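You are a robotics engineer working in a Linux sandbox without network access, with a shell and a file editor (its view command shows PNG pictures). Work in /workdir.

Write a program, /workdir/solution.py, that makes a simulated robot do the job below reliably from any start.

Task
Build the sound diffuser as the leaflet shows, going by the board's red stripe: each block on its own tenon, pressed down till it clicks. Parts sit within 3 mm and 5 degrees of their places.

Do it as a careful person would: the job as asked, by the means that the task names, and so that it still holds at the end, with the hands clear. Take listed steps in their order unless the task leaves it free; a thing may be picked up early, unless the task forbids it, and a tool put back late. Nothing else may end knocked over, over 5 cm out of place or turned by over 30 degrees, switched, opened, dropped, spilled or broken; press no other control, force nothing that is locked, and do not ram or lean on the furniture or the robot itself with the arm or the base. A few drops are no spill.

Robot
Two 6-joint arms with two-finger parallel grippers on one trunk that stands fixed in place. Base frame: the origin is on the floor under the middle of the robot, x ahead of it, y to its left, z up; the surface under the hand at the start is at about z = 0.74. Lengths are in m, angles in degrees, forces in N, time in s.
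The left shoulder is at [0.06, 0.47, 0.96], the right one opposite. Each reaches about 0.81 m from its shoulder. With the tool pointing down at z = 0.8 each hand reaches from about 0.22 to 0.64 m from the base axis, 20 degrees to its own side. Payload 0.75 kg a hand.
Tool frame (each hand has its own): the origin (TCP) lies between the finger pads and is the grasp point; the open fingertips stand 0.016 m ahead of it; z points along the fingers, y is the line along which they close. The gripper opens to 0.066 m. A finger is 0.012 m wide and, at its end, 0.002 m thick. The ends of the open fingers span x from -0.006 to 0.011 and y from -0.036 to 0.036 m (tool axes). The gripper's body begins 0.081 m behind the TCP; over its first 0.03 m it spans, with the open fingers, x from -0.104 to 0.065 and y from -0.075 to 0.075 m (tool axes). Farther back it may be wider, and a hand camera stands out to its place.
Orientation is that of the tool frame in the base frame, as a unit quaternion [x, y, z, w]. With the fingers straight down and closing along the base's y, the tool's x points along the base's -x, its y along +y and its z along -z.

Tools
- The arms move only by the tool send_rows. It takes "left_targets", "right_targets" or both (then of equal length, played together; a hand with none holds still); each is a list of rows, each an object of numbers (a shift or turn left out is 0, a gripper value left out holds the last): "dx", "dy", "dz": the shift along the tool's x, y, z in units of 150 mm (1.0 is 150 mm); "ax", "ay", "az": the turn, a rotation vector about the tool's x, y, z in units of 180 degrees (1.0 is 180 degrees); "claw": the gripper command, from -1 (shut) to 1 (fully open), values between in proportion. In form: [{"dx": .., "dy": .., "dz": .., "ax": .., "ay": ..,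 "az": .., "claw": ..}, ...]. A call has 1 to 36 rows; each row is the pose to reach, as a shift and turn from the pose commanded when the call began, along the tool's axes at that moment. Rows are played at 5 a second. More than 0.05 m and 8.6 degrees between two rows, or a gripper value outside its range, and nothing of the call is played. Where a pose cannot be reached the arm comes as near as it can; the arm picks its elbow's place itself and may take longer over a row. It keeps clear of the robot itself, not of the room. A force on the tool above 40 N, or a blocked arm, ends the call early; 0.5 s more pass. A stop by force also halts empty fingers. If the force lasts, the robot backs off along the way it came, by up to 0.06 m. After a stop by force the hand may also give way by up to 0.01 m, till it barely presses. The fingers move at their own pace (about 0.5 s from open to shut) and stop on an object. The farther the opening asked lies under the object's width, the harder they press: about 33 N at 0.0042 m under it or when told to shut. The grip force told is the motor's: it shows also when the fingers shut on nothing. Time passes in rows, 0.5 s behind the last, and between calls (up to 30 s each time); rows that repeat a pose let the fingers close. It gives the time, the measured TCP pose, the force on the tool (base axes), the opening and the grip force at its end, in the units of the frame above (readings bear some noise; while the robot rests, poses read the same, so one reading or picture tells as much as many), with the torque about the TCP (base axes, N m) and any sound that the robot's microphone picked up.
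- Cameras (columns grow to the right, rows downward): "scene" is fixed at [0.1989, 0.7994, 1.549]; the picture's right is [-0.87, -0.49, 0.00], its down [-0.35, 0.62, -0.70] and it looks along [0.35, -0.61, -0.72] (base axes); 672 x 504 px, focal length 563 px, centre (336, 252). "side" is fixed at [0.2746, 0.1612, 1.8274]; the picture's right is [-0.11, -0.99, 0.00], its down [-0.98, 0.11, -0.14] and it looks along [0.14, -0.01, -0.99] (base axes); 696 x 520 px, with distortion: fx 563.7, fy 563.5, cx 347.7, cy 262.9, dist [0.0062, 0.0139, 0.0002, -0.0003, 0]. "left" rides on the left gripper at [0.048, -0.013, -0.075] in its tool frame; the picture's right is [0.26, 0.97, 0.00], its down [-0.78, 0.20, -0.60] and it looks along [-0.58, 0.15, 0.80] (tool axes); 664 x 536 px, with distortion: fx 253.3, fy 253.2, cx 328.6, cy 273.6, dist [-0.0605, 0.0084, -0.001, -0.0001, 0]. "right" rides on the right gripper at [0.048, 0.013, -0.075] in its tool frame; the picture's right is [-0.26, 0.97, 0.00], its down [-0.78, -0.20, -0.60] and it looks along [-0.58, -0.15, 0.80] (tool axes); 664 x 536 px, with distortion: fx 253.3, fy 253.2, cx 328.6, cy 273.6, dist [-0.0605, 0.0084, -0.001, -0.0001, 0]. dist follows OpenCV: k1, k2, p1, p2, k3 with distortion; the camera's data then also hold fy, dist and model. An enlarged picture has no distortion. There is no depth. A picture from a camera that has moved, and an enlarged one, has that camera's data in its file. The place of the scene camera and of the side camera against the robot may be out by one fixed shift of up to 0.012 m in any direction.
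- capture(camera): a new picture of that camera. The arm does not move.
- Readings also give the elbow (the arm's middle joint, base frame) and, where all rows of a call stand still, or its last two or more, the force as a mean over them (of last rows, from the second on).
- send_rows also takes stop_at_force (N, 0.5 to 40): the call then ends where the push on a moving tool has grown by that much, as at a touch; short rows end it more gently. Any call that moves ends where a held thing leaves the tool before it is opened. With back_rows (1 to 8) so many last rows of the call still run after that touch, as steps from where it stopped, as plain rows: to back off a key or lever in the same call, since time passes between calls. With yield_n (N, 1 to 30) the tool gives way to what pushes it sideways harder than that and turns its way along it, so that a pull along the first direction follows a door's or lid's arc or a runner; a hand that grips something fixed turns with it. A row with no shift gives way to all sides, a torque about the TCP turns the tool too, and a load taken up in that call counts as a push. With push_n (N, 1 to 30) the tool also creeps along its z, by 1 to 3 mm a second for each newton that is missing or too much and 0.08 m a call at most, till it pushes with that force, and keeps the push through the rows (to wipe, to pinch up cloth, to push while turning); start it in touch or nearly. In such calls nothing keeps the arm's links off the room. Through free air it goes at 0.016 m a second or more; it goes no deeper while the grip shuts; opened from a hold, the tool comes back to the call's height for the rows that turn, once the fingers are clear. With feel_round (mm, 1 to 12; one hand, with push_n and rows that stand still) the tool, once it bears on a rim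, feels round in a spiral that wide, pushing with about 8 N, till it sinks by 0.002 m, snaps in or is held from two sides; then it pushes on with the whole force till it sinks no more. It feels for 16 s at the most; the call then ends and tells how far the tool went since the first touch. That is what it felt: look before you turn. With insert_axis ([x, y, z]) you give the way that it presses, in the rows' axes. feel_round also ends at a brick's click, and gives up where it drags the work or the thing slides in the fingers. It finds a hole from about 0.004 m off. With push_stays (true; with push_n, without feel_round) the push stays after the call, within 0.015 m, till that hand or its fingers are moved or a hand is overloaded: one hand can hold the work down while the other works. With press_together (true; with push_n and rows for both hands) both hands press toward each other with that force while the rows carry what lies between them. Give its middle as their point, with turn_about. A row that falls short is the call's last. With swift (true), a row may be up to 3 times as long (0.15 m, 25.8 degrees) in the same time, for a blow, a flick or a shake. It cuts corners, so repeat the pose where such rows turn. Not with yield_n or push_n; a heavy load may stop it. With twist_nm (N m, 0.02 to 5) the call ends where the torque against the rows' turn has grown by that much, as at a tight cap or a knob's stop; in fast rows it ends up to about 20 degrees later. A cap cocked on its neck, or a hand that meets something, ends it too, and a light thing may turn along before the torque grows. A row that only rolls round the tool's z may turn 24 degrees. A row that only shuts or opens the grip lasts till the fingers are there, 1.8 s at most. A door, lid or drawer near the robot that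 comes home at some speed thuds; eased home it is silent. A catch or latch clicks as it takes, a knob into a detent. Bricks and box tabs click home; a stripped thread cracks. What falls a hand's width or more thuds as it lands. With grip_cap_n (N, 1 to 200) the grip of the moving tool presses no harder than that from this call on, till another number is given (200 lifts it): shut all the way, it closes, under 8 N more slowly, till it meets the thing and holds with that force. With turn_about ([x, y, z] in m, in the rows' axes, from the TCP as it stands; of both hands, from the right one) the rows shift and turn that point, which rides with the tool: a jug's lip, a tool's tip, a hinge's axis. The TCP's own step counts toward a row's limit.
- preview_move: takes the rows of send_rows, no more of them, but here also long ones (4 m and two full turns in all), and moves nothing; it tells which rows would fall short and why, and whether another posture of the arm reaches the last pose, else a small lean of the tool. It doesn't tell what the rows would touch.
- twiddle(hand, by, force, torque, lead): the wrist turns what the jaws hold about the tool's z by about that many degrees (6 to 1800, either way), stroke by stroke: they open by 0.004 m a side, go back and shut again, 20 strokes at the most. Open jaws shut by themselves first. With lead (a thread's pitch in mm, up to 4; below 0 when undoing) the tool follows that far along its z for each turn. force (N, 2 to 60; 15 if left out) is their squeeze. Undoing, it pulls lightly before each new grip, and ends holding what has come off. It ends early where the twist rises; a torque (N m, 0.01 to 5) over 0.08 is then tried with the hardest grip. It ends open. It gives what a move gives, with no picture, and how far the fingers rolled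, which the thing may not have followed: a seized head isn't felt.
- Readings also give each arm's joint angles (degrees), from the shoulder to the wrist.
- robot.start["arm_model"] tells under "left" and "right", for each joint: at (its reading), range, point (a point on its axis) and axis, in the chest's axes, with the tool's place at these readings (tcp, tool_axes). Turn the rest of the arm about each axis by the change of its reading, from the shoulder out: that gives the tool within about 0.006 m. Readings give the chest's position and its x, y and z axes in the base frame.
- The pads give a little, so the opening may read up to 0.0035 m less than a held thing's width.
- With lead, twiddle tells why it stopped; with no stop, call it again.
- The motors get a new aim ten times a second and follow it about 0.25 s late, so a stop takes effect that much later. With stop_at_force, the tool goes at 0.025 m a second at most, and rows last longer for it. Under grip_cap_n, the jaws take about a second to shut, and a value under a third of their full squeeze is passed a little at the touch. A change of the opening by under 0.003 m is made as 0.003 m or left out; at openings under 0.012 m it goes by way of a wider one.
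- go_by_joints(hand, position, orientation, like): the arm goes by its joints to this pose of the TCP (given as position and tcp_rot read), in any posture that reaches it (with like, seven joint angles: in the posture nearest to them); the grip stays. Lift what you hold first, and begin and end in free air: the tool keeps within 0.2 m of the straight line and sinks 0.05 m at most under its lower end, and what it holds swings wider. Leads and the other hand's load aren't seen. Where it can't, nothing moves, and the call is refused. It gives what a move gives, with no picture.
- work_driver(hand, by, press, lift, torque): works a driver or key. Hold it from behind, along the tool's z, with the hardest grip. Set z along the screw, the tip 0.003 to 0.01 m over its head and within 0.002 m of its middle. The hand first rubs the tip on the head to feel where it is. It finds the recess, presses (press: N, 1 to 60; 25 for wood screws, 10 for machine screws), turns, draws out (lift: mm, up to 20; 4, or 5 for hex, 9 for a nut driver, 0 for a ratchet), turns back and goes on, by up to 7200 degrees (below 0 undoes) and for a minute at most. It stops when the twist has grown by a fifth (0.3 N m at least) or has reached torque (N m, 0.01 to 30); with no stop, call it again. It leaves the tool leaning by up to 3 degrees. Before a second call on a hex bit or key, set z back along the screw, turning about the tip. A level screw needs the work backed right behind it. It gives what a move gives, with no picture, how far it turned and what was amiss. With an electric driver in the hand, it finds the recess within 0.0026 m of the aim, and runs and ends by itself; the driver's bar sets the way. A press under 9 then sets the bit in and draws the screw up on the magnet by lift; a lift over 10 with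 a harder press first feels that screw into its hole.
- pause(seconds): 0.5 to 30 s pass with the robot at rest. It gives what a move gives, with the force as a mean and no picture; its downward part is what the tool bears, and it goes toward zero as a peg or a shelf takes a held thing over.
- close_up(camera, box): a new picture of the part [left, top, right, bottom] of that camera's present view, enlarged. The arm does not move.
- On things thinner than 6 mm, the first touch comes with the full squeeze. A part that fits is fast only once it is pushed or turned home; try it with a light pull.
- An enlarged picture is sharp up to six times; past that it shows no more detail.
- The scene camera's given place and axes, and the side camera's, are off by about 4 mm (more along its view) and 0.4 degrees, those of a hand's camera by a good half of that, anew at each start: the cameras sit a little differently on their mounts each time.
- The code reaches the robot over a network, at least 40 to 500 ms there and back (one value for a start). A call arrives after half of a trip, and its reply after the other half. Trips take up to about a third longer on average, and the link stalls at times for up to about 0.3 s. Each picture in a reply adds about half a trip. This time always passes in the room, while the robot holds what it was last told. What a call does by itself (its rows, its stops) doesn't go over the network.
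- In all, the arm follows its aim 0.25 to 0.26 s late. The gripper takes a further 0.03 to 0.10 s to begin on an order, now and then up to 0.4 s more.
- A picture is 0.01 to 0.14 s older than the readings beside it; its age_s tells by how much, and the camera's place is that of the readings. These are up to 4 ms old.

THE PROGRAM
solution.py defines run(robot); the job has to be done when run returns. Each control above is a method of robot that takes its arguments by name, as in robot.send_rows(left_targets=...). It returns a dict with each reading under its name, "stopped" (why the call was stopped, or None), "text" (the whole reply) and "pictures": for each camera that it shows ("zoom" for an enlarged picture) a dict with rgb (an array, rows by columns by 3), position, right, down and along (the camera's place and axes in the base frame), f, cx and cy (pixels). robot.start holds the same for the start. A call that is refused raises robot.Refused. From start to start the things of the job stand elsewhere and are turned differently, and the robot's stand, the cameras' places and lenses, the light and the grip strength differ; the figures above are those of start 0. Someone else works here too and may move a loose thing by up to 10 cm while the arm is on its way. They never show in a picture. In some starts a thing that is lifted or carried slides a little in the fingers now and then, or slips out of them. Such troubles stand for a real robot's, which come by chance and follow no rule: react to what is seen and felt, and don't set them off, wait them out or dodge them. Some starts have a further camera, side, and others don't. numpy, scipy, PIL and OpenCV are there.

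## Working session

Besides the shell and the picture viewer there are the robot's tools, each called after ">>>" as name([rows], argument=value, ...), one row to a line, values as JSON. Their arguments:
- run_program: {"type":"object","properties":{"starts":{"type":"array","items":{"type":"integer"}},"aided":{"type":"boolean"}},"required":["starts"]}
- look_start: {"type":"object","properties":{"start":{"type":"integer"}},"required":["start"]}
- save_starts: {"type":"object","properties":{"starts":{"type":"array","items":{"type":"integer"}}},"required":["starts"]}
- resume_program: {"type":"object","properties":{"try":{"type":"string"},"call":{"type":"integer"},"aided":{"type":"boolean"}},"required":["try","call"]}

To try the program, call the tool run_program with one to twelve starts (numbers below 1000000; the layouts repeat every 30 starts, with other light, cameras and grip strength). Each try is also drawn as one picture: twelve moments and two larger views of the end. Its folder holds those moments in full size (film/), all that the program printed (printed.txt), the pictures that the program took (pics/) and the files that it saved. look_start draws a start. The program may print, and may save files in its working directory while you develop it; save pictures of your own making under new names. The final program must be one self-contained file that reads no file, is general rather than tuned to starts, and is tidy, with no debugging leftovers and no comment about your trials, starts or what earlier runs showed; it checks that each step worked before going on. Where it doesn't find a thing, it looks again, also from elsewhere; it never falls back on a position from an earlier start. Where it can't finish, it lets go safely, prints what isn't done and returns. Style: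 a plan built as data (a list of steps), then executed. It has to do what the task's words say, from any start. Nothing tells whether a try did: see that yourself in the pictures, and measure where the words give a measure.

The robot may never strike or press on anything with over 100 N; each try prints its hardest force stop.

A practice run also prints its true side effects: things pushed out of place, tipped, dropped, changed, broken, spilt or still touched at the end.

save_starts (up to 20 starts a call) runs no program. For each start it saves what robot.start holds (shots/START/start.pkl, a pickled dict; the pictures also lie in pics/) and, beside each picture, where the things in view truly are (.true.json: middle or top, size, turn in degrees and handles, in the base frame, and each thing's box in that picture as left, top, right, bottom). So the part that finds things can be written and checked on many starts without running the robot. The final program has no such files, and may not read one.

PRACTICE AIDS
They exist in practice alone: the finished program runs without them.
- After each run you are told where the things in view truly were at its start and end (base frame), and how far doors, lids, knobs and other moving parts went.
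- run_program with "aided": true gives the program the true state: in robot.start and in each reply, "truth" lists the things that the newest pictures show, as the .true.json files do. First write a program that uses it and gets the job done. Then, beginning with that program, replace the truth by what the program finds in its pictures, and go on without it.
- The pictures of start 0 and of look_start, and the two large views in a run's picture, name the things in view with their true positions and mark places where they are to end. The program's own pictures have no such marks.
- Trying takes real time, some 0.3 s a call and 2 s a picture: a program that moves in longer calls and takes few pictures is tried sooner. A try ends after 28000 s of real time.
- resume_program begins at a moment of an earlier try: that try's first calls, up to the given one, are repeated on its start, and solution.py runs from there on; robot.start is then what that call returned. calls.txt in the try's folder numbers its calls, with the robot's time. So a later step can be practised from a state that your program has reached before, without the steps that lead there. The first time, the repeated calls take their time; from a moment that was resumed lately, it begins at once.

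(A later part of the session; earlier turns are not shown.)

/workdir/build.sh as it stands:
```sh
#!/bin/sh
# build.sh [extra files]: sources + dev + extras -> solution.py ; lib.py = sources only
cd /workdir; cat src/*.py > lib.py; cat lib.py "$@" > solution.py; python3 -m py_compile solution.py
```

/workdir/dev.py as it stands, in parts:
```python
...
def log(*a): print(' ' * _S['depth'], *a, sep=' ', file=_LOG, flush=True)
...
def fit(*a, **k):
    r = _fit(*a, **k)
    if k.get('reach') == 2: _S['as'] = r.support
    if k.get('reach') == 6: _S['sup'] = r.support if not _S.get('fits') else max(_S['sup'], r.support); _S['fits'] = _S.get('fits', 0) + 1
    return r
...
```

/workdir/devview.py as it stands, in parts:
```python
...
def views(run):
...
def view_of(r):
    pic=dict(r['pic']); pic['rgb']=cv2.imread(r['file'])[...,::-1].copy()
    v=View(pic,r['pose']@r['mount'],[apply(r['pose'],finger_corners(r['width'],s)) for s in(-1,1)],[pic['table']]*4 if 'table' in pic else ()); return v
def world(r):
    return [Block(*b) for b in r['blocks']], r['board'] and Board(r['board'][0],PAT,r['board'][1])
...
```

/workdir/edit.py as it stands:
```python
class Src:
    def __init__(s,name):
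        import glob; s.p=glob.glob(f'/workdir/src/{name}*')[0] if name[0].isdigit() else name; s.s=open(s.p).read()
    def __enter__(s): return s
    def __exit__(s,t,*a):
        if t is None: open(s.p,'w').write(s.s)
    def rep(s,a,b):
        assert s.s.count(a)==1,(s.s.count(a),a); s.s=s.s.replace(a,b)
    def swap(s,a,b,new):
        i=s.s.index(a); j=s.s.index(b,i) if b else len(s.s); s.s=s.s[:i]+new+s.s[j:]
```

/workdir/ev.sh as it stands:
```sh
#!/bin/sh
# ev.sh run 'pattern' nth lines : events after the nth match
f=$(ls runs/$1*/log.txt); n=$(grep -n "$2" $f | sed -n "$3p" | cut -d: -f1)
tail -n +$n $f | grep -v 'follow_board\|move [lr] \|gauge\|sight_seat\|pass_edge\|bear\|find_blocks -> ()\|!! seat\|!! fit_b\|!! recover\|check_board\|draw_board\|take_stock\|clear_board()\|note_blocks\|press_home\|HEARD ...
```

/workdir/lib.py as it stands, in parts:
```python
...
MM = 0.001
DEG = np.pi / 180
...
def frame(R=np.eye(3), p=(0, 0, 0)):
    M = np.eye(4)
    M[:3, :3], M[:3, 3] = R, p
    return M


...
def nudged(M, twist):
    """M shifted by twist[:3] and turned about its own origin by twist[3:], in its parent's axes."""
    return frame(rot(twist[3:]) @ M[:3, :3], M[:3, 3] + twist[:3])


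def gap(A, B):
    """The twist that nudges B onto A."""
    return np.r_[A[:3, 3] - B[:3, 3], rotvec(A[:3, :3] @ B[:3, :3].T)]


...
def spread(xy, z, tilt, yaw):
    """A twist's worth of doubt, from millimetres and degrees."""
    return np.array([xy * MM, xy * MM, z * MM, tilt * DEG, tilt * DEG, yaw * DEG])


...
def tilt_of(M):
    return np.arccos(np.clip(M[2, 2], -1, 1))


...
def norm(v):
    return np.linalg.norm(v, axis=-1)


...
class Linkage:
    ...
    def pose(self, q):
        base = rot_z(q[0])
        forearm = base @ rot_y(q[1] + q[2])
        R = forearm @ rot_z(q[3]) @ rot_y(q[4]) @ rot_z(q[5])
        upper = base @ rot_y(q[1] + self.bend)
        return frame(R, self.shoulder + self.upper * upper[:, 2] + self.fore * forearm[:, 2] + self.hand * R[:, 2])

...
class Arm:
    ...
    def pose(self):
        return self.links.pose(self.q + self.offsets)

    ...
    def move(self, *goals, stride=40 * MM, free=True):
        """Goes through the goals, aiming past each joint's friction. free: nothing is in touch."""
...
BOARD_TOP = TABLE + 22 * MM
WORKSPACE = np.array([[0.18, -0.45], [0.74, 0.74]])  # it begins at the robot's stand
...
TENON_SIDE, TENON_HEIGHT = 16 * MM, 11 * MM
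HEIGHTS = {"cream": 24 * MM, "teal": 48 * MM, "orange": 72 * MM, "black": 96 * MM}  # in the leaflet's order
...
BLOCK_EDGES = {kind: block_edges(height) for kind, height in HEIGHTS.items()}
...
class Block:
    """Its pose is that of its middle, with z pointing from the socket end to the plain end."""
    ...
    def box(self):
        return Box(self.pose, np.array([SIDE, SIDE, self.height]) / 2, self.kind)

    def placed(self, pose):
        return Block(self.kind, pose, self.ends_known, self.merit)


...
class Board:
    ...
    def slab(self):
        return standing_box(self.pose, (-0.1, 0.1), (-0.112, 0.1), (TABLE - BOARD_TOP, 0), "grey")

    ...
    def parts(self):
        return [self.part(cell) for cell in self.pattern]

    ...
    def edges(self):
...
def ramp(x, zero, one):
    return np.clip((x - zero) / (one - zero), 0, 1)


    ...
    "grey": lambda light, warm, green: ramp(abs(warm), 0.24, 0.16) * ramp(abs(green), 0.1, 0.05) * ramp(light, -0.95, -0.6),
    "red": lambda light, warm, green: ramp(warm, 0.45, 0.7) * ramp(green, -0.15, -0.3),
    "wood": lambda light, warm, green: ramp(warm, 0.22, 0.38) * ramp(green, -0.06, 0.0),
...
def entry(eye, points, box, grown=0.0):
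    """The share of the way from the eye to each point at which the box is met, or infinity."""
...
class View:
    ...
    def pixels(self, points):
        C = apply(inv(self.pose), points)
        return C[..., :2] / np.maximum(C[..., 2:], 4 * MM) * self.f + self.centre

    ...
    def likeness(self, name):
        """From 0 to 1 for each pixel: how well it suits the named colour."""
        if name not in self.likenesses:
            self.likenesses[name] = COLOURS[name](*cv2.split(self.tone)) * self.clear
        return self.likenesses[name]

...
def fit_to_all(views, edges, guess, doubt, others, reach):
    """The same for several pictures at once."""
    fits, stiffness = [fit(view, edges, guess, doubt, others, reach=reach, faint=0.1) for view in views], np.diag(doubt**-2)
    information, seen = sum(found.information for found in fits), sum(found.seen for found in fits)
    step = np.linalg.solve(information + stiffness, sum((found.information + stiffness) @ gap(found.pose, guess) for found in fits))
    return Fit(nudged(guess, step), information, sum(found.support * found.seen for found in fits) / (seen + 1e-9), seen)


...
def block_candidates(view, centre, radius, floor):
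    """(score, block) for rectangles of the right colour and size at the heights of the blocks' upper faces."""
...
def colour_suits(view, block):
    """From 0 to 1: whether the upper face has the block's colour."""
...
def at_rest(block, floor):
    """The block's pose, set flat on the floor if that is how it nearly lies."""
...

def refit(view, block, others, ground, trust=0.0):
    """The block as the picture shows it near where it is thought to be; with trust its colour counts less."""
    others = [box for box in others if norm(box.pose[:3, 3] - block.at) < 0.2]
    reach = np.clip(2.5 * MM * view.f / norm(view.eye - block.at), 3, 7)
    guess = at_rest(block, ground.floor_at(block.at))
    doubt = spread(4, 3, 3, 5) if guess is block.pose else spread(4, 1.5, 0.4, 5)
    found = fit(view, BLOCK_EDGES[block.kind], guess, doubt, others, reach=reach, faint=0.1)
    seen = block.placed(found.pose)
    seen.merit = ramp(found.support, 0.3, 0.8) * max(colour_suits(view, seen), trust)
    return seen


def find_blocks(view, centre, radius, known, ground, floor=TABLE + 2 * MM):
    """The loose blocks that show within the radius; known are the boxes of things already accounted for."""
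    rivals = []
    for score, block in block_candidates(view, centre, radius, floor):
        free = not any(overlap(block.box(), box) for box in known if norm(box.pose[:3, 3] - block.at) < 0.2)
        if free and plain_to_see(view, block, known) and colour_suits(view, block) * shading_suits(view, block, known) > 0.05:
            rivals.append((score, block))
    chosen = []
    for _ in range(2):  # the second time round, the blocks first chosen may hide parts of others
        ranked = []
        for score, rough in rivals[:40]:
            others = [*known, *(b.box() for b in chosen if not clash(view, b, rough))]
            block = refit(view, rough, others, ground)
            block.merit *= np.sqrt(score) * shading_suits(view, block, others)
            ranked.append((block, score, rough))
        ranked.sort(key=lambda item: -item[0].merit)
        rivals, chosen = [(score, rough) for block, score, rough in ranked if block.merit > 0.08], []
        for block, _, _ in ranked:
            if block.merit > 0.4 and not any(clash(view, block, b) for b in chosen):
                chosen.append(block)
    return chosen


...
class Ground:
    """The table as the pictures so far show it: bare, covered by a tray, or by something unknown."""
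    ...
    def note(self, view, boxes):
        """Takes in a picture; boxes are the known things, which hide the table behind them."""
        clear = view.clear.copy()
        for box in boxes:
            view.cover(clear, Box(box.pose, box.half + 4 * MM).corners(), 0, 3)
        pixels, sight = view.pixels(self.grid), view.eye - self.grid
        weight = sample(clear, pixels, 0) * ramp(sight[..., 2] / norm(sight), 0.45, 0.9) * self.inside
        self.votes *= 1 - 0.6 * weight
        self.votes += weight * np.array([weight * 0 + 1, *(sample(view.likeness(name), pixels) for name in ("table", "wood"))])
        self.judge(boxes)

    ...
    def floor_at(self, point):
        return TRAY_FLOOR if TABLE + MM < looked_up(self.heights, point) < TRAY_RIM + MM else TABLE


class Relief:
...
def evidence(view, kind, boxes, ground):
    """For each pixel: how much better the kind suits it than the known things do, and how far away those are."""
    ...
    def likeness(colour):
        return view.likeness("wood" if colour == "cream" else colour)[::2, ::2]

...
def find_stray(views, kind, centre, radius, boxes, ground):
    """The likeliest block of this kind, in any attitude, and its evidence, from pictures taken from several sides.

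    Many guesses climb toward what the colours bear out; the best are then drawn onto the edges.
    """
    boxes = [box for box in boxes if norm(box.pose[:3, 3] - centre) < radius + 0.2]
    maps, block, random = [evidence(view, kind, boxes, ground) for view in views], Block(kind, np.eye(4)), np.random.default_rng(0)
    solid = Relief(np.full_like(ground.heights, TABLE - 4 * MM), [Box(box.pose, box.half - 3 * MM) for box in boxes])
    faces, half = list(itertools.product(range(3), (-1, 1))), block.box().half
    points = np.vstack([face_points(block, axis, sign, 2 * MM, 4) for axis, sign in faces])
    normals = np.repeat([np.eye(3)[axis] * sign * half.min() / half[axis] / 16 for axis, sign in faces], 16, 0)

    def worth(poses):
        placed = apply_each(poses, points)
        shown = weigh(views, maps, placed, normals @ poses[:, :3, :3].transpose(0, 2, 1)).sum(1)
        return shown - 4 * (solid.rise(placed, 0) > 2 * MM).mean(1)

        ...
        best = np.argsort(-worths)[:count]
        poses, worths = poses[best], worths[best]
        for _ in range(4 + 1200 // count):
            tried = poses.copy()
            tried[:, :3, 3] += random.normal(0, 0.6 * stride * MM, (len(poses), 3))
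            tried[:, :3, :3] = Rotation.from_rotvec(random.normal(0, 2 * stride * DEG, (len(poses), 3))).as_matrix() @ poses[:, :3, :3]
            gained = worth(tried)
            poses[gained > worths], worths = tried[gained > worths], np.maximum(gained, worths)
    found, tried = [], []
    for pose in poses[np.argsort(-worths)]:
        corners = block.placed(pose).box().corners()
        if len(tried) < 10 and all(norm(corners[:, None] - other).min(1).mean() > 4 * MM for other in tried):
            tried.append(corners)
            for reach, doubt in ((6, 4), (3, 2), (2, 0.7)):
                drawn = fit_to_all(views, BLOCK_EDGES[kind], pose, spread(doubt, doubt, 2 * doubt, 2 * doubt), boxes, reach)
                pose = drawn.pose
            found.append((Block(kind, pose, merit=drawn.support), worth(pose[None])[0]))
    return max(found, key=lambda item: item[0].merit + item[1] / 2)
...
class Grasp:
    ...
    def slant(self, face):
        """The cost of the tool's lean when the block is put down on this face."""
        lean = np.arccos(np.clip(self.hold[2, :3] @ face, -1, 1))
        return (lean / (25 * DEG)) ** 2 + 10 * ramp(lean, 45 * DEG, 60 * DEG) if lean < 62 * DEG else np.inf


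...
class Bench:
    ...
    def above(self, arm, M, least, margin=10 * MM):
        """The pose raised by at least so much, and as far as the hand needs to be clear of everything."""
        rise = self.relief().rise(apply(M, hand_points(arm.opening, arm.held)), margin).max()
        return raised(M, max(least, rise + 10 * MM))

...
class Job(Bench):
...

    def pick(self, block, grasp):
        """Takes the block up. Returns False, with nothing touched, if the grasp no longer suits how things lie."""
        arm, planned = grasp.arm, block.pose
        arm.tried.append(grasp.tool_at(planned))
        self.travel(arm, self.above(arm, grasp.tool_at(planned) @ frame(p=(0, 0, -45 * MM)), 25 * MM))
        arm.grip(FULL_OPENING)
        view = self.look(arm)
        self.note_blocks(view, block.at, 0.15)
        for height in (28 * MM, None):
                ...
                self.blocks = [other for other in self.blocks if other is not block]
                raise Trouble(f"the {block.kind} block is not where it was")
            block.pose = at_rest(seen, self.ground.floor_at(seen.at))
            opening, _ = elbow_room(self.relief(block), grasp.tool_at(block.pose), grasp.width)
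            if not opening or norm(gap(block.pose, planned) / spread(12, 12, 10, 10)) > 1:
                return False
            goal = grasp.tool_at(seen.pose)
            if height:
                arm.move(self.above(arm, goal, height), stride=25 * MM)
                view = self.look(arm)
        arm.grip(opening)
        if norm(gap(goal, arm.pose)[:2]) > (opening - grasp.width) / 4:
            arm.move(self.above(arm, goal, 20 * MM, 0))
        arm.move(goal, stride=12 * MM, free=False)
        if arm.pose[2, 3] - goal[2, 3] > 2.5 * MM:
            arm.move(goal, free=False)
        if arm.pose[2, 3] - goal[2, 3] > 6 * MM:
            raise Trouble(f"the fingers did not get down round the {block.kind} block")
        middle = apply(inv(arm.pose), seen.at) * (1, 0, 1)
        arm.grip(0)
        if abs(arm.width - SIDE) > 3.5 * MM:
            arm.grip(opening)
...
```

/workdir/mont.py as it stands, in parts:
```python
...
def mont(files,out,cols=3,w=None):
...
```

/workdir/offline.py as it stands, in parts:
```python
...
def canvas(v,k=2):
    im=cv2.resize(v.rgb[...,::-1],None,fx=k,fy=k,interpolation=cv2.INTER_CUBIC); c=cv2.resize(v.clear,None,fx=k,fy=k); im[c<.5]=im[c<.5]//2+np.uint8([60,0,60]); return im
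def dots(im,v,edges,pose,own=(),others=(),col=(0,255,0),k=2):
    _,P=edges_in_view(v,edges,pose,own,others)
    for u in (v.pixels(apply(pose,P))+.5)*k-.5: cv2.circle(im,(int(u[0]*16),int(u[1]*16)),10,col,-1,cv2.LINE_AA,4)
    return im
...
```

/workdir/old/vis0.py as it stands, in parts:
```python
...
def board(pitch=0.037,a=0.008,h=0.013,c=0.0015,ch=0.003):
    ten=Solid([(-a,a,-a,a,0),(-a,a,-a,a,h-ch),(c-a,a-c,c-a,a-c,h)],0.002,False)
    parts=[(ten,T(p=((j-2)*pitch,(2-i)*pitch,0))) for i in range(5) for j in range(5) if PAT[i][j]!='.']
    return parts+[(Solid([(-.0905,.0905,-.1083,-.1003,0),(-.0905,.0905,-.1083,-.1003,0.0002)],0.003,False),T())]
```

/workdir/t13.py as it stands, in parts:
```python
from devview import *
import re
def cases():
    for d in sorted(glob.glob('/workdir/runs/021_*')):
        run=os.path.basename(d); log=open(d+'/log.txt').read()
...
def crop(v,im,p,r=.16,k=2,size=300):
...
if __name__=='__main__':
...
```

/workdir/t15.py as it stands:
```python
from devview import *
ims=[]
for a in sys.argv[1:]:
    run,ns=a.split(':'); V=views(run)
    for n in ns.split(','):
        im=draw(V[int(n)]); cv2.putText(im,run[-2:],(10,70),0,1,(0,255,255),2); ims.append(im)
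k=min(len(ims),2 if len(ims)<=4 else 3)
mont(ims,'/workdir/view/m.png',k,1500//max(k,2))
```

```bash
cd /workdir && python3 - <<'E'
from edit import *
with Src('55') as f:
    f.swap('def refit(', 'def find_blocks(', '''def refit(view, block, others, ground, trust=0.0, may_slant=True):
    """The block as the picture shows it near where it is thought to be; with trust its colour counts less."""
    others = [box for box in others if norm(box.pose[:3, 3] - block.at) < 0.2]
    reach = np.clip(2.5 * MM * view.f / norm(view.eye - block.at), 3, 7)
    guess = at_rest(block, ground.floor_at(block.at))
    doubt = spread(4, 3, 3, 5) if guess is block.pose else spread(4, 1.5, 0.4, 5)
    found = fit(view, BLOCK_EDGES[block.kind], guess, doubt, others, reach=reach, faint=0.1)
    if may_slant and found.support < 0.65:  # one of its edges may be propped on a rim
        needed = max(0.68, found.support + 0.12)
        for axis, sign in itertools.product(np.argsort(abs(guess[2, :3]))[:2], (-1, 1)):
            propped = nudged(guess, np.r_[0, 0, 4 * MM, sign * 15 * DEG * guess[:3, axis]])
            other = fit(view, BLOCK_EDGES[block.kind], propped, spread(4, 3, 5, 5), others, reach=reach, faint=0.1)
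            found = other if other.support > max(needed, found.support) else found
    seen = block.placed(found.pose)
    seen.merit = ramp(found.support, 0.3, 0.8) * max(colour_suits(view, seen), trust)
    return seen


''')
    f.rep("block = refit(view, rough, others, ground)", "block = refit(view, rough, others, ground, may_slant=False)")
with Src('80') as f:
    f.rep("""    def pick(self, block, grasp):""", '''    def facing(self, arm, goal, least, margin=10 * MM):
        """The pose over the goal from which the fingers pass down a block's flanks, however these slant."""
        M, across = self.above(arm, goal, least, margin), goal[:3, 1]
        return frame(p=across * (across @ (goal - M)[:3, 3])) @ M

    def pick(self, block, grasp):''')
    f.rep("arm.move(self.above(arm, goal, height), stride=25 * MM)", "arm.move(self.facing(arm, goal, height), stride=25 * MM)")
    f.rep("""        if norm(gap(goal, arm.pose)[:2]) > (opening - grasp.width) / 4:
            arm.move(self.above(arm, goal, 20 * MM, 0))
        arm.move(goal, stride=12 * MM, free=False)""", """        if norm(gap(self.facing(arm, goal, 20 * MM, 0), arm.pose)[:2]) > (opening - grasp.width) / 4:
            arm.move(self.facing(arm, goal, 20 * MM, 0))
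        arm.move(goal, stride=(12 if abs(goal[2, 1]) < 0.1 else 6) * MM, free=False)""")
E
./build.sh dev.py; ./ev.sh 032_start67 DROPPED $(grep -c DROPPED runs/032_start67/log.txt) 40 150
```

```text
   DROPPED black [[332.8, 343.4, 973.8] y-117.5 t179.7]
 recover() #1015
   scrutinise([0.333, 0.343, 0.77]) #1022
     find_stray -> (<black [0.361, 0.323, 0.881] tilt112 m0.22 e0>, 0.2834)
    scrutinise([0.361, 0.323, 0.881], False) #1028
      find_stray -> (<black [0.366, 0.323, 0.89] tilt100 m0.19 e0>, 0.3528)
   scrutinise([0.337, 0.299, 0.762]) #1034
     find_stray -> (<black [0.422, 0.336, 0.827] tilt69 m0.12 e0>, 0.3944)
    scrutinise([0.422, 0.336, 0.827], False) #1040
      find_stray -> (<black [0.388, 0.319, 0.859] tilt113 m0.20 e0>, 0.3321)
   scrutinise([0.3, 0.33, 0.77]) #1073
     find_stray -> (<black [0.419, 0.329, 0.832] tilt33 m0.17 e0>, 0.2633)
    scrutinise([0.419, 0.329, 0.832], False) #1080
      find_stray -> (<black [0.382, 0.327, 0.874] tilt101 m0.18 e0>, 0.3665)
   scrutinise([0.47, 0.33, 0.77]) #1086
     find_stray -> (<black [0.435, 0.317, 0.781] tilt98 m0.14 e0>, 0.2145)
    scrutinise([0.435, 0.317, 0.781], False) #1092
      find_stray -> (<black [0.393, 0.335, 0.861] tilt47 m0.18 e0>, 0.2253)
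   scrutinise([0.3, 0.58, 0.77]) #1098
     find_stray -> (<black [0.354, 0.378, 0.948] tilt163 m0.43 e0>, 0.05894)
   scrutinise([0.3, 0.08, 0.77]) #1104
     find_stray -> (<black [0.188, 0.227, 0.845] tilt108 m0.12 e0>, 0.1869)
   scrutinise([0.47, 0.58, 0.77]) #1110
     find_stray -> (<black [0.294, 0.439, 0.899] tilt79 m0.33 e0>, 0.05833)
   scrutinise([0.62, 0.33, 0.77]) #1116
     find_stray -> (<black [0.448, 0.319, 0.788] tilt53 m0.22 e0>, 0.2604)
    scrutinise([0.448, 0.319, 0.788], False) #1122
      find_stray -> (<black [0.396, 0.313, 0.853] tilt70 m0.24 e0>, 0.1971)
   scrutinise([0.47, 0.08, 0.77]) #1128
     find_stray -> (<black [0.402, -0.095, 0.932] tilt65 m0.47 e0>, 0.08302)
   scrutinise([0.62, 0.58, 0.77]) #1134
     find_stray -> (<black [0.44, 0.431, 0.906] tilt154 m0.57 e0>, 0.01741)
   scrutinise([0.62, 0.08, 0.77]) #1140
     find_stray -> (<black [0.42, -0.115, 0.9] tilt69 m0.57 e0>, 0.1076)
   scrutinise([0.3, -0.17, 0.77]) #1146
     find_stray -> (<black [0.386, -0.345, 0.82] tilt96 m0.43 e0>, 0.1478)
   scrutinise([0.47, -0.17, 0.77]) #1153
     find_stray -> (<black [0.386, 0.04, 0.916] tilt85 m0.48 e0>, 0.2157)
    scrutinise([0.386, 0.04, 0.916], False) #1159
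      find_stray -> (<black [0.207, 0.226, 0.805] tilt97 m0.19 e0>, 0.1105)
```

```bash
cd /workdir && python3 t15.py 032_start67:1024,1026,1028,1030,1032,1034
```

```text
(no output)
```

View /workdir/view/m.png

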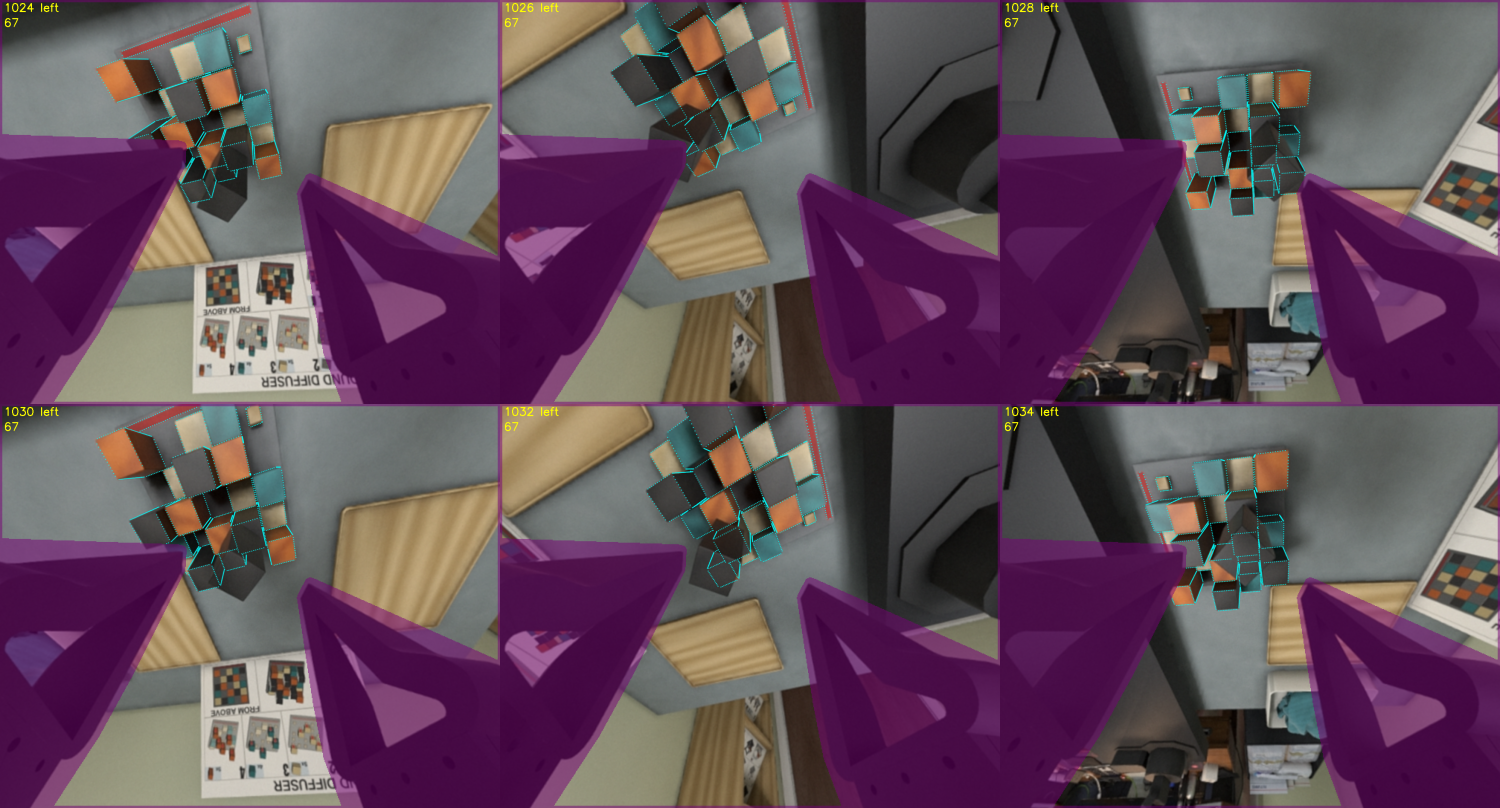

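```bash
cd /workdir && cat > t18.py <<'E'
from devview import *
import zlib
run=sys.argv[1]; ns=[int(a) for a in sys.argv[2].split(',')]; kind=sys.argv[3]; c=np.array([float(a) for a in sys.argv[4].split(',')])
V=views(run); d=glob.glob(f'/workdir/runs/{run}*')[0]
cks=sorted(int(f.split('_')[-1][:-2]) for f in glob.glob(d+'/ck_*.z')); ck=max(k for k in cks if k<=ns[0])
D=pickle.loads(zlib.decompress(open(f'{d}/ck_{ck}.z','rb').read()))
g=Ground(); g.heights=D['heights']
vs=[view_of(V[n]) for n in ns]; bs,board=world(V[ns[-1]])
boxes=[b.box() for b in bs]+[board.slab(),*board.parts()]
s,w=find_stray(vs,kind,c,0.18,boxes,g); print(s.at,s.merit,w,s.pose[:3,:3])
ims=[]
for v in vs:
    im=canvas(v,3); im=np.clip(255*(im/255.)**.6,0,255).astype(np.uint8); dots(im,v,BLOCK_EDGES[kind],s.pose,(),boxes,(0,255,0),3)
    p=(v.pixels(s.at)*3).astype(int); ims.append(np.ascontiguousarray(np.pad(im,((250,250),(250,250),(0,0)))[p[1]:p[1]+500,p[0]:p[0]+500]))
for v in vs:
    e=evidence(v,kind,boxes,g)[...,0]; im=cv2.resize(np.dstack([np.clip(128+127*e,0,255).astype(np.uint8)]*3),None,fx=6,fy=6)
    p=(v.pixels(s.at)*3).astype(int); ims.append(np.ascontiguousarray(np.pad(im,((250,250),(250,250),(0,0)))[p[1]:p[1]+500,p[0]:p[0]+500]))
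mont(ims,'/workdir/view/m.png',3,500)
E
python3 t18.py 032_start67 1030,1032,1034 black 0.361,0.323,0.8
```

```text
[0.37 0.32 0.87] 0.23623164354537243 0.3112692919478079 [[-0.18 -0.3   0.94]
 [-0.07  0.96  0.29]
 [-0.98 -0.02 -0.19]]
```

View /workdir/view/m.png

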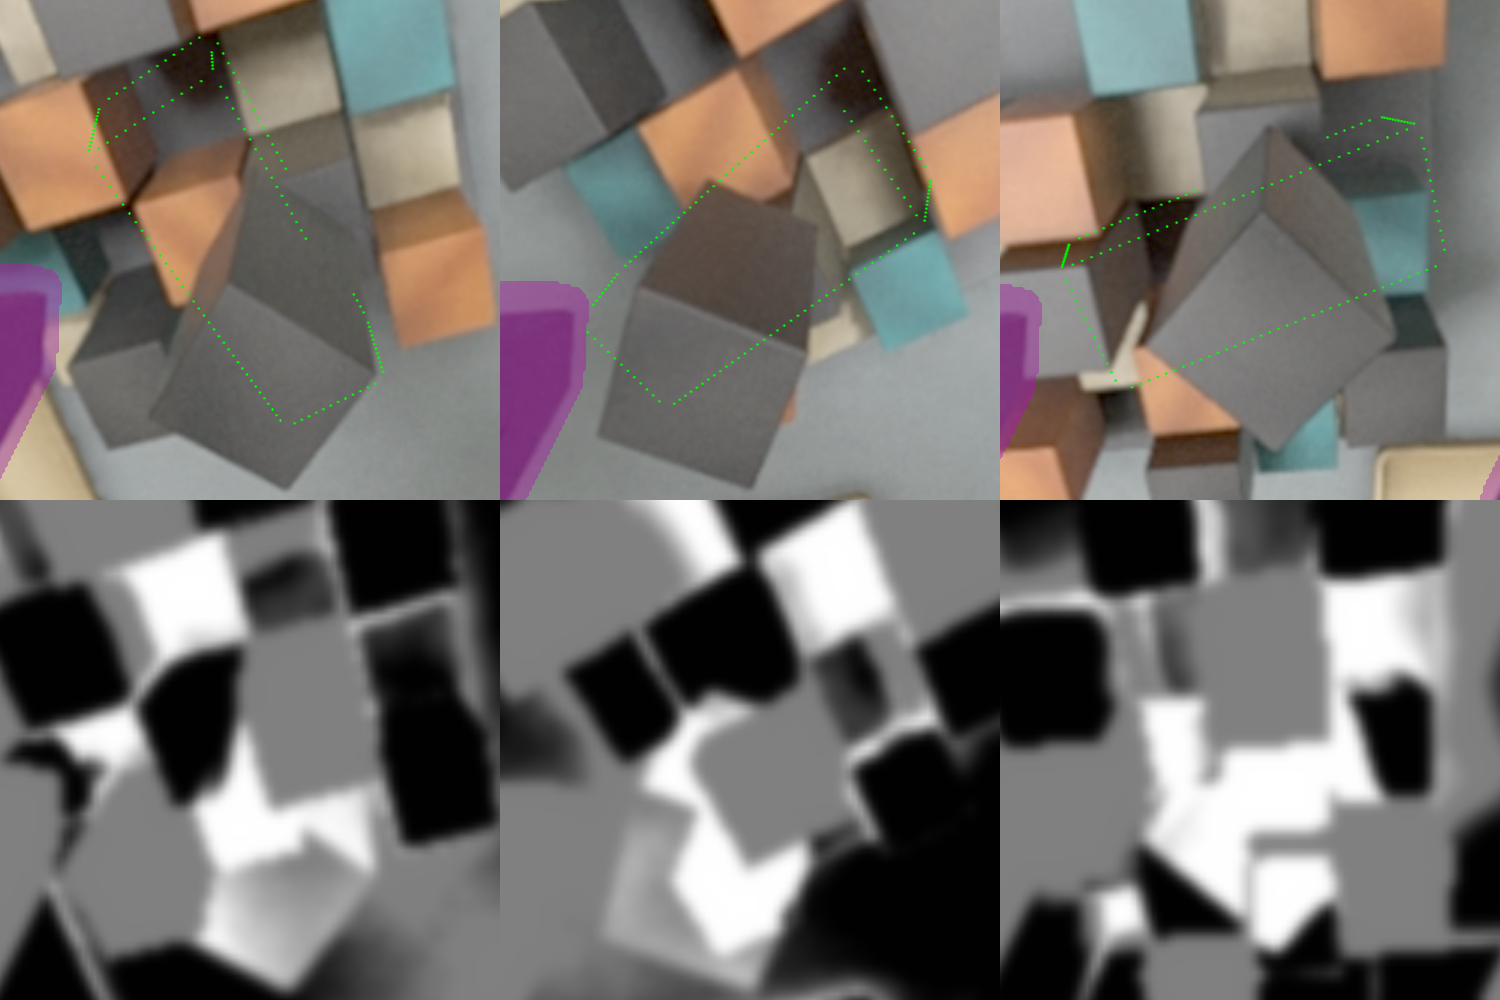

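```bash
cd /workdir && cat t14.py; grep -h "find_stray ->" runs/0[23]*/log.txt | wc -l
```

```text
from t13 import *
import t9
exec(open('/workdir/lib.py').read()) if 0 else None
sel=sys.argv[1:]; ims=[]; prev={}
for run,i,kind,ns in cases():
    tag=f"{run[9:]}.{i}"
    if tag not in sel and not (not sel and tag in '50.0 50.1 52.1 52.2 53.0 54.0 54.1 54.2 55.0 56.0 56.1 57.0 57.1 58.0 59.2 48.0'): continue
    V=views(run); j=t9._load(f'/workdir/runs/{run}/ck_{ns[-1]}.z',None); j.blocks,j.board=world(V[ns[0]])
    vs=[view_of(V[n]) for n in (ns[0],ns[1],ns[2],ns[5])]; c=j.board.pose[:3,3]
    if tag=='54.2': prev[run]=prev.get(run,[])[:1]
    extra=prev.setdefault(run,[]); j.blocks=[b for b in j.blocks if norm(b.at-c)>.2]
    boxes=[b.box() for b in j.blocks+extra]+[j.board.slab()]+j.board.parts()
    t=time.time(); F=find_stray(vs,kind,c,.18,boxes,j.ground); t=time.time()-t
    F2=sorted(F,key=lambda f:-(f[0]+.5*f[1])); b=Block(kind,F2[0][2]); extra.append(b)
    tr=[x for n in ns for x in V[n]['truth'] if KIND.get(x['name'].split()[0])==kind]
    e=min(((norm(np.array(x['centre'])-b.at)/MM,x['tilt']) for x in tr),default=(99,0))
    print(tag,kind,'%.1fs'%t,'err %.1f tilt true %d got %.0f'%(*e,tilt_of(b.pose)/DEG),[(round(f[0],2),round(float(f[1]),2)) for f in F2[:5]],flush=True)
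    if F2[0][0]>.6:
        for v in vs:
            if not b.ends_known: settle_ends(v,b,boxes)
        j.blocks+=extra[:-1]; rel=j.relief(); t=time.time(); m=plan_move(b,j.arms,rel); print('     ends',b.ends_known,'tilt %.0f'%(tilt_of(b.pose)/DEG),'up',b.pose[2,:3].round(2),t9._fmt(m),m and 'lean %.0f'%(lean_of(m[0].tool_at(b.pose))/DEG),'%.1fs'%(time.time()-t))
    for v in vs[:2]:
        im=dots(canvas(v,3),v,BLOCK_EDGES[kind],b.pose,(),boxes,(0,255,0),3); im=crop(v,im,b.at,.08,3); cv2.putText(im,tag,(5,20),0,.6,(0,255,255),2); ims.append(im)
mont(ims,'/workdir/view/m.png',8,195)
372
```

```bash
cd /workdir && cat > t19.py <<'E'
from devview import *
import zlib,re,time
def cases():
    for d in sorted(glob.glob('/workdir/runs/024*')+glob.glob('/workdir/runs/032*')):
        ns=[];c=None; seen=set()
        for l in open(d+'/log.txt'):
            m=re.search(r'scrutinise\(\[([^\]]*)\]',l)
            if m: c=np.array(eval(m[1])); ns=[]
            m=re.search(r'note_blocks -> v(\d+)',l)
            if m and c is not None: ns.append(int(m[1]))
            m=re.search(r'find_stray -> \(<(\w+) \[([^\]]*)\] tilt(\d+) m([\d.]+) e.>, ([-\d.e]+)',l)
            if m and len(ns)>1:
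                at=np.array(eval(m[2])); mer=float(m[4]); w=float(m[5])
                key=(m[1],*(c/.05).round(),mer>.6)
                if key in seen: continue
                seen.add(key)
                yield os.path.basename(d),ns[:3],m[1],c,at,mer,w
C=[c for c in cases() if c[2]=='black' or (c[5]>.6 and c[6]>.05)]
C=[c for c in C if c[6]>.15 or c[5]>.55]
part=int(sys.argv[1]); cache={}
print(len(C))
for run,ns,kind,c,at,mer,w in C[part::2]:
    if run not in cache: cache={run:views(run)}
    V=cache[run]; d='/workdir/runs/'+run
    cks=sorted(int(f.split('_')[-1][:-2]) for f in glob.glob(d+'/ck_*.z')); ck=max(k for k in cks if k<=ns[0])
    g=Ground(); g.heights=pickle.loads(zlib.decompress(open(f'{d}/ck_{ck}.z','rb').read()))['heights']
    vs=[view_of(V[n]) for n in ns]; bs,board=world(V[ns[-1]])
    s,w2=find_stray(vs,kind,np.array([*np.clip(c[:2],*WORKSPACE),.8]),0.18,[b.box() for b in bs]+[board.slab(),*board.parts()],g)
    print(run,ns[0],kind,'was',at,'m%.2f w%.2f'%(mer,w),'now',s.at.round(3).tolist(),'m%.2f w%.2f'%(s.merit,w2),'t%.0f'%(tilt_of(s.pose)/DEG),'d%.0f'%(norm(s.at-at)/MM),flush=True)
E
python3 - <<'E'
from edit import *
with Src('62') as f:
    f.rep("""    for box in boxes:
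        met = entry(view.eye, table, box, MM * (box.colour == kind))
        expected, share = np.where(met < share, likeness(box.colour), expected), np.minimum(met, share)
""","""    for box in boxes:
        met = entry(view.eye, table, box, MM * (box.colour == kind))
        expected, share = np.where(met < share, np.maximum(likeness(box.colour), likeness("shade")), expected), np.minimum(met, share)
""")
with Src('40') as f:
    f.rep("""    "red": lambda""","""    "shade": lambda light, warm, green: ramp(light, -0.85, -1.1),
    "red": lambda""")
E
./build.sh dev.py; python3 t18.py 032_start67 1030,1032,1034 black 0.361,0.323,0.8
```

```text
[0.39 0.34 0.91] 0.20268649626586008 0.22107831615167212 [[ 0.59  0.55 -0.59]
 [-0.81  0.4  -0.44]
 [-0.01  0.74  0.68]]
```

View /workdir/view/m.png

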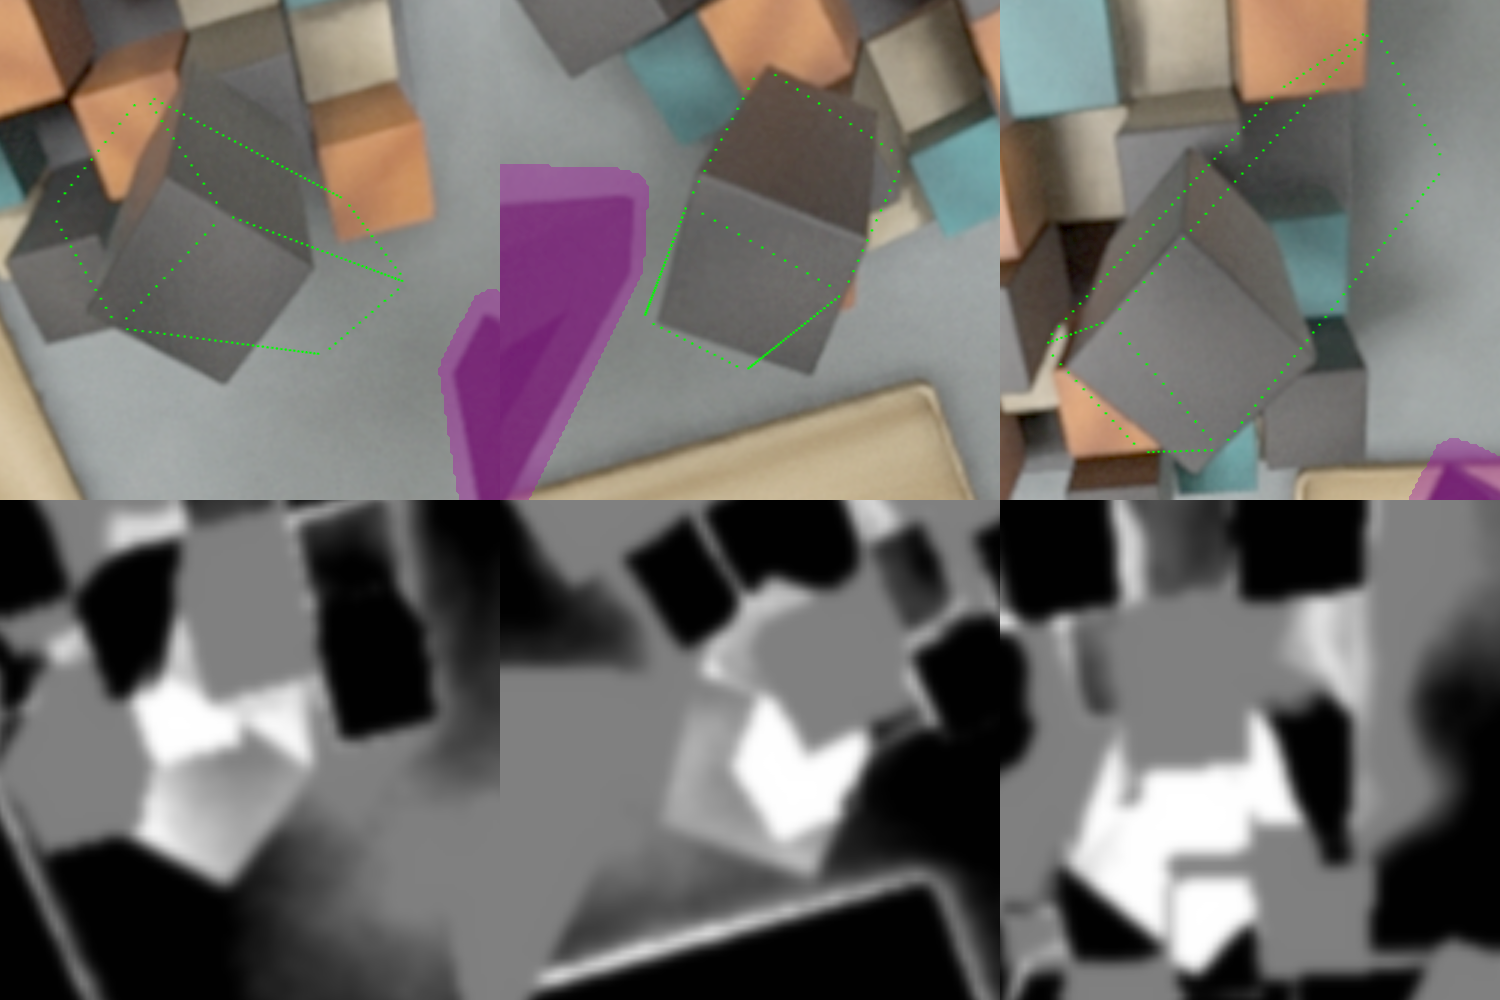

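```bash
cd /workdir && python3 - <<'E'
from edit import *
with Src('62') as f:
    f.swap("    found, tried = [], []\n", None, '''    perches = [BOARD_TOP + height for height in (TENON_HEIGHT, *HEIGHTS.values())]
    flat = [b.pose for view in views for z in perches for _, b in block_candidates(view, centre, radius, z) if b.kind == kind]
    flat = np.array([*flat, poses[0]])
    found = []
    for ranked in (poses[np.argsort(-worths)], flat[np.argsort(-worth(flat))]):
        tried = []
        for pose in ranked:
            corners = block.placed(pose).box().corners()
            if len(tried) < 10 and all(norm(corners[:, None] - other).min(1).mean() > 4 * MM for other in tried):
                tried.append(corners)
                for reach, doubt in ((6, 4), (3, 2), (2, 0.7)):
                    drawn = fit_to_all(views, BLOCK_EDGES[kind], pose, spread(doubt, doubt, 2 * doubt, 2 * doubt), boxes, reach)
                    pose = drawn.pose
                found.append((Block(kind, pose, merit=drawn.support), worth(pose[None])[0]))
    return max(found, key=lambda item: item[0].merit + item[1] / 2)
''')
    f.rep("Many guesses climb toward what the colours bear out; the best are then drawn onto the edges.", "Many guesses climb toward what the colours bear out. The best, and the best of those that lie flat on the\n    tenons or on fitted blocks, are then drawn onto the edges.")
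E
./build.sh dev.py; time python3 t18.py 032_start67 1030,1032,1034 black 0.361,0.323,0.8;  python3 t18.py 032_start67 1024,1026,1028 black 0.361,0.323,0.8
```

```text
[0.37 0.33 0.9 ] 0.7470553160791957 0.19499073302987385 [[ 0.7  -0.72  0.  ]
 [ 0.72  0.7  -0.01]
 [ 0.01  0.01  1.  ]]
[0.37 0.33 0.9 ] 0.7344087112149338 0.18988044093905843 [[ 0.7  -0.71  0.01]
 [ 0.71  0.7  -0.01]
 [-0.    0.01  1.  ]]
real	0m8.804s
user	0m8.236s
sys	0m0.660s
```

View /workdir/view/m.png

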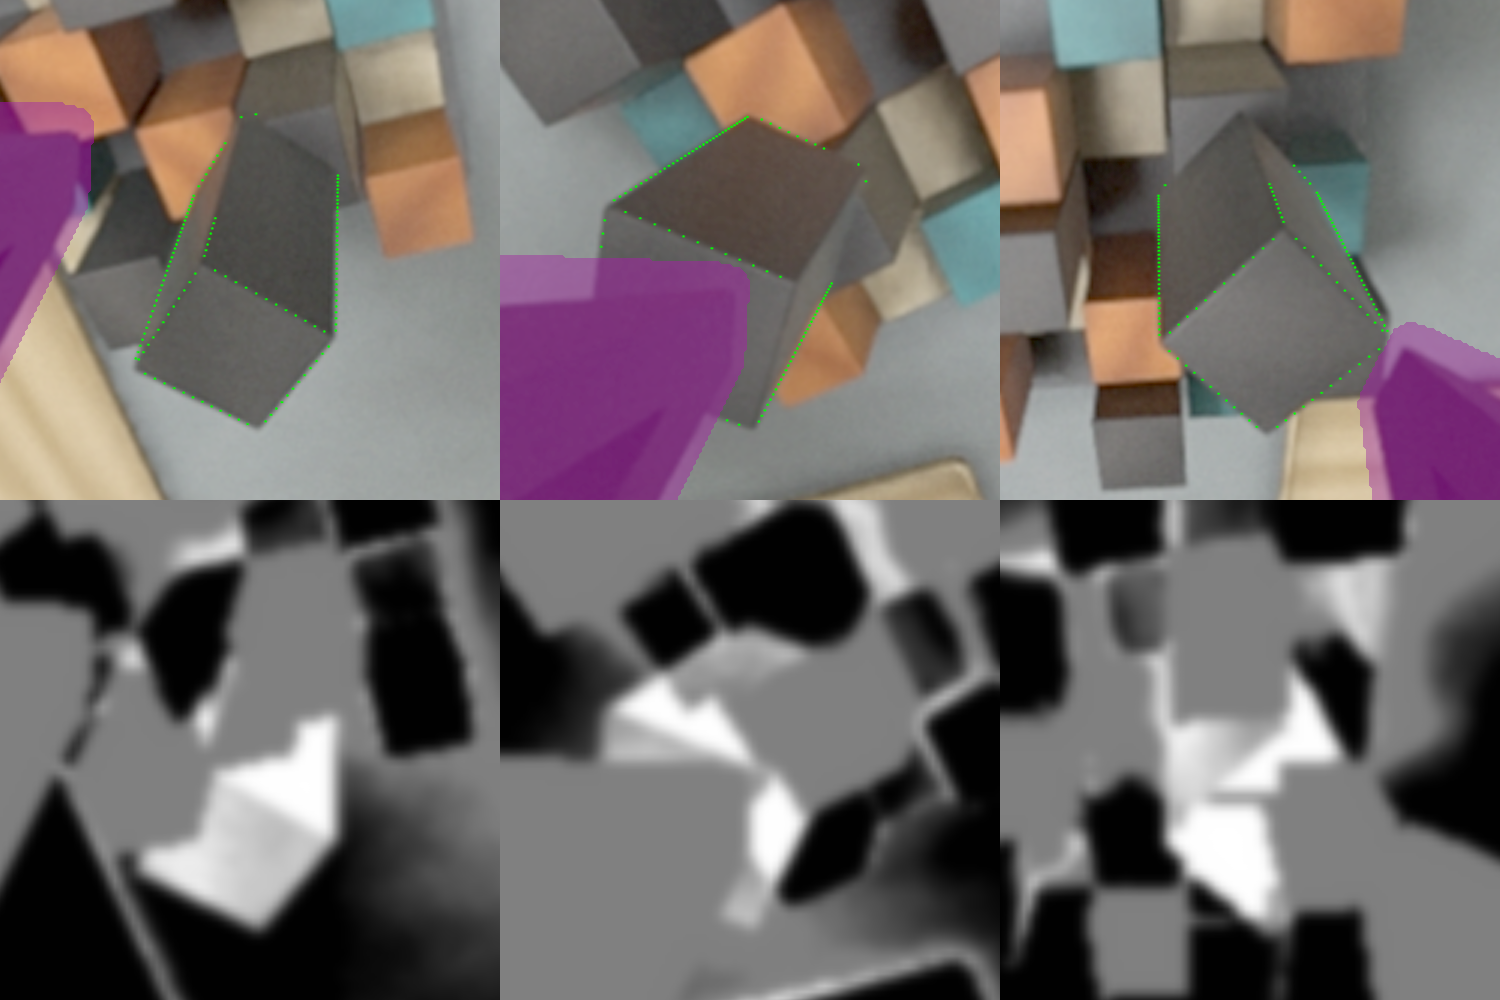

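```bash
cd /workdir && (timeout 560 python3 t19.py 0 > /tmp/a.txt 2>&1 & timeout 560 python3 t19.py 1 > /tmp/b.txt 2>&1; wait; sort /tmp/a.txt /tmp/b.txt | sed 's/_start/_/')
```

```text
                                                                               ~~~^^^^^^^^^^^^^^^^^^^^^^^^^^^^
                                                                               ~~~^^^^^^^^^^^^^^^^^^^^^^^^^^^^
    cks=sorted(int(f.split('_')[-1][:-2]) for f in glob.glob(d+'/ck_*.z')); ck=max(k for k in cks if k<=ns[0])
    cks=sorted(int(f.split('_')[-1][:-2]) for f in glob.glob(d+'/ck_*.z')); ck=max(k for k in cks if k<=ns[0])
  File "/workdir/t19.py", line 25, in <module>
  File "/workdir/t19.py", line 25, in <module>
024_18 1107 black was [ 0.41 -0.05  0.77] m0.70 w0.29 now [0.412, -0.051, 0.768] m0.70 w0.29 t77 d0
024_18 895 black was [0.49 0.02 0.78] m0.78 w0.58 now [0.487, 0.02, 0.775] m0.77 w0.57 t66 d1
024_18 901 black was [0.42 0.04 0.85] m0.62 w0.11 now [0.415, 0.038, 0.851] m0.56 w0.09 t133 d8
024_19 305 teal was [0.41 0.21 0.79] m0.77 w0.88 now [0.41, 0.21, 0.785] m0.76 w0.88 t92 d1
024_19 332 teal was [0.41 0.2  0.78] m0.86 w0.86 now [0.415, 0.203, 0.78] m0.87 w0.85 t91 d0
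024_19 348 teal was [0.41 0.2  0.78] m0.88 w0.86 now [0.414, 0.203, 0.78] m0.88 w0.86 t90 d0
024_20 476 teal was [0.39 0.2  0.79] m0.73 w0.78 now [0.394, 0.196, 0.787] m0.73 w0.66 t77 d0
024_22 267 cream was [0.31 0.13 0.77] m0.94 w0.56 now [0.312, 0.132, 0.775] m0.94 w0.55 t175 d1
024_23 1031 black was [0.34 0.16 0.87] m0.65 w0.47 now [0.345, 0.161, 0.872] m0.64 w0.30 t101 d1
024_23 852 black was [ 0.35 -0.07  0.76] m0.91 w0.21 now [0.348, -0.067, 0.757] m0.91 w0.21 t90 d0
024_25 122 cream was [0.26 0.1  0.79] m0.87 w0.40 now [0.259, 0.101, 0.788] m0.87 w0.40 t89 d1
024_28 221 cream was [0.32 0.04 0.78] m0.88 w0.27 now [0.32, 0.039, 0.776] m0.88 w0.27 t175 d0
024_29 104 cream was [0.42 0.25 0.77] m0.71 w0.14 now [0.417, 0.253, 0.774] m0.71 w0.31 t144 d2
032_60 423 teal was [ 0.44 -0.03  0.76] m0.70 w1.04 now [0.439, -0.026, 0.762] m0.71 w1.04 t86 d0
59
59
Traceback (most recent call last):
Traceback (most recent call last):
ValueError: max() iterable argument is empty
ValueError: max() iterable argument is empty
```

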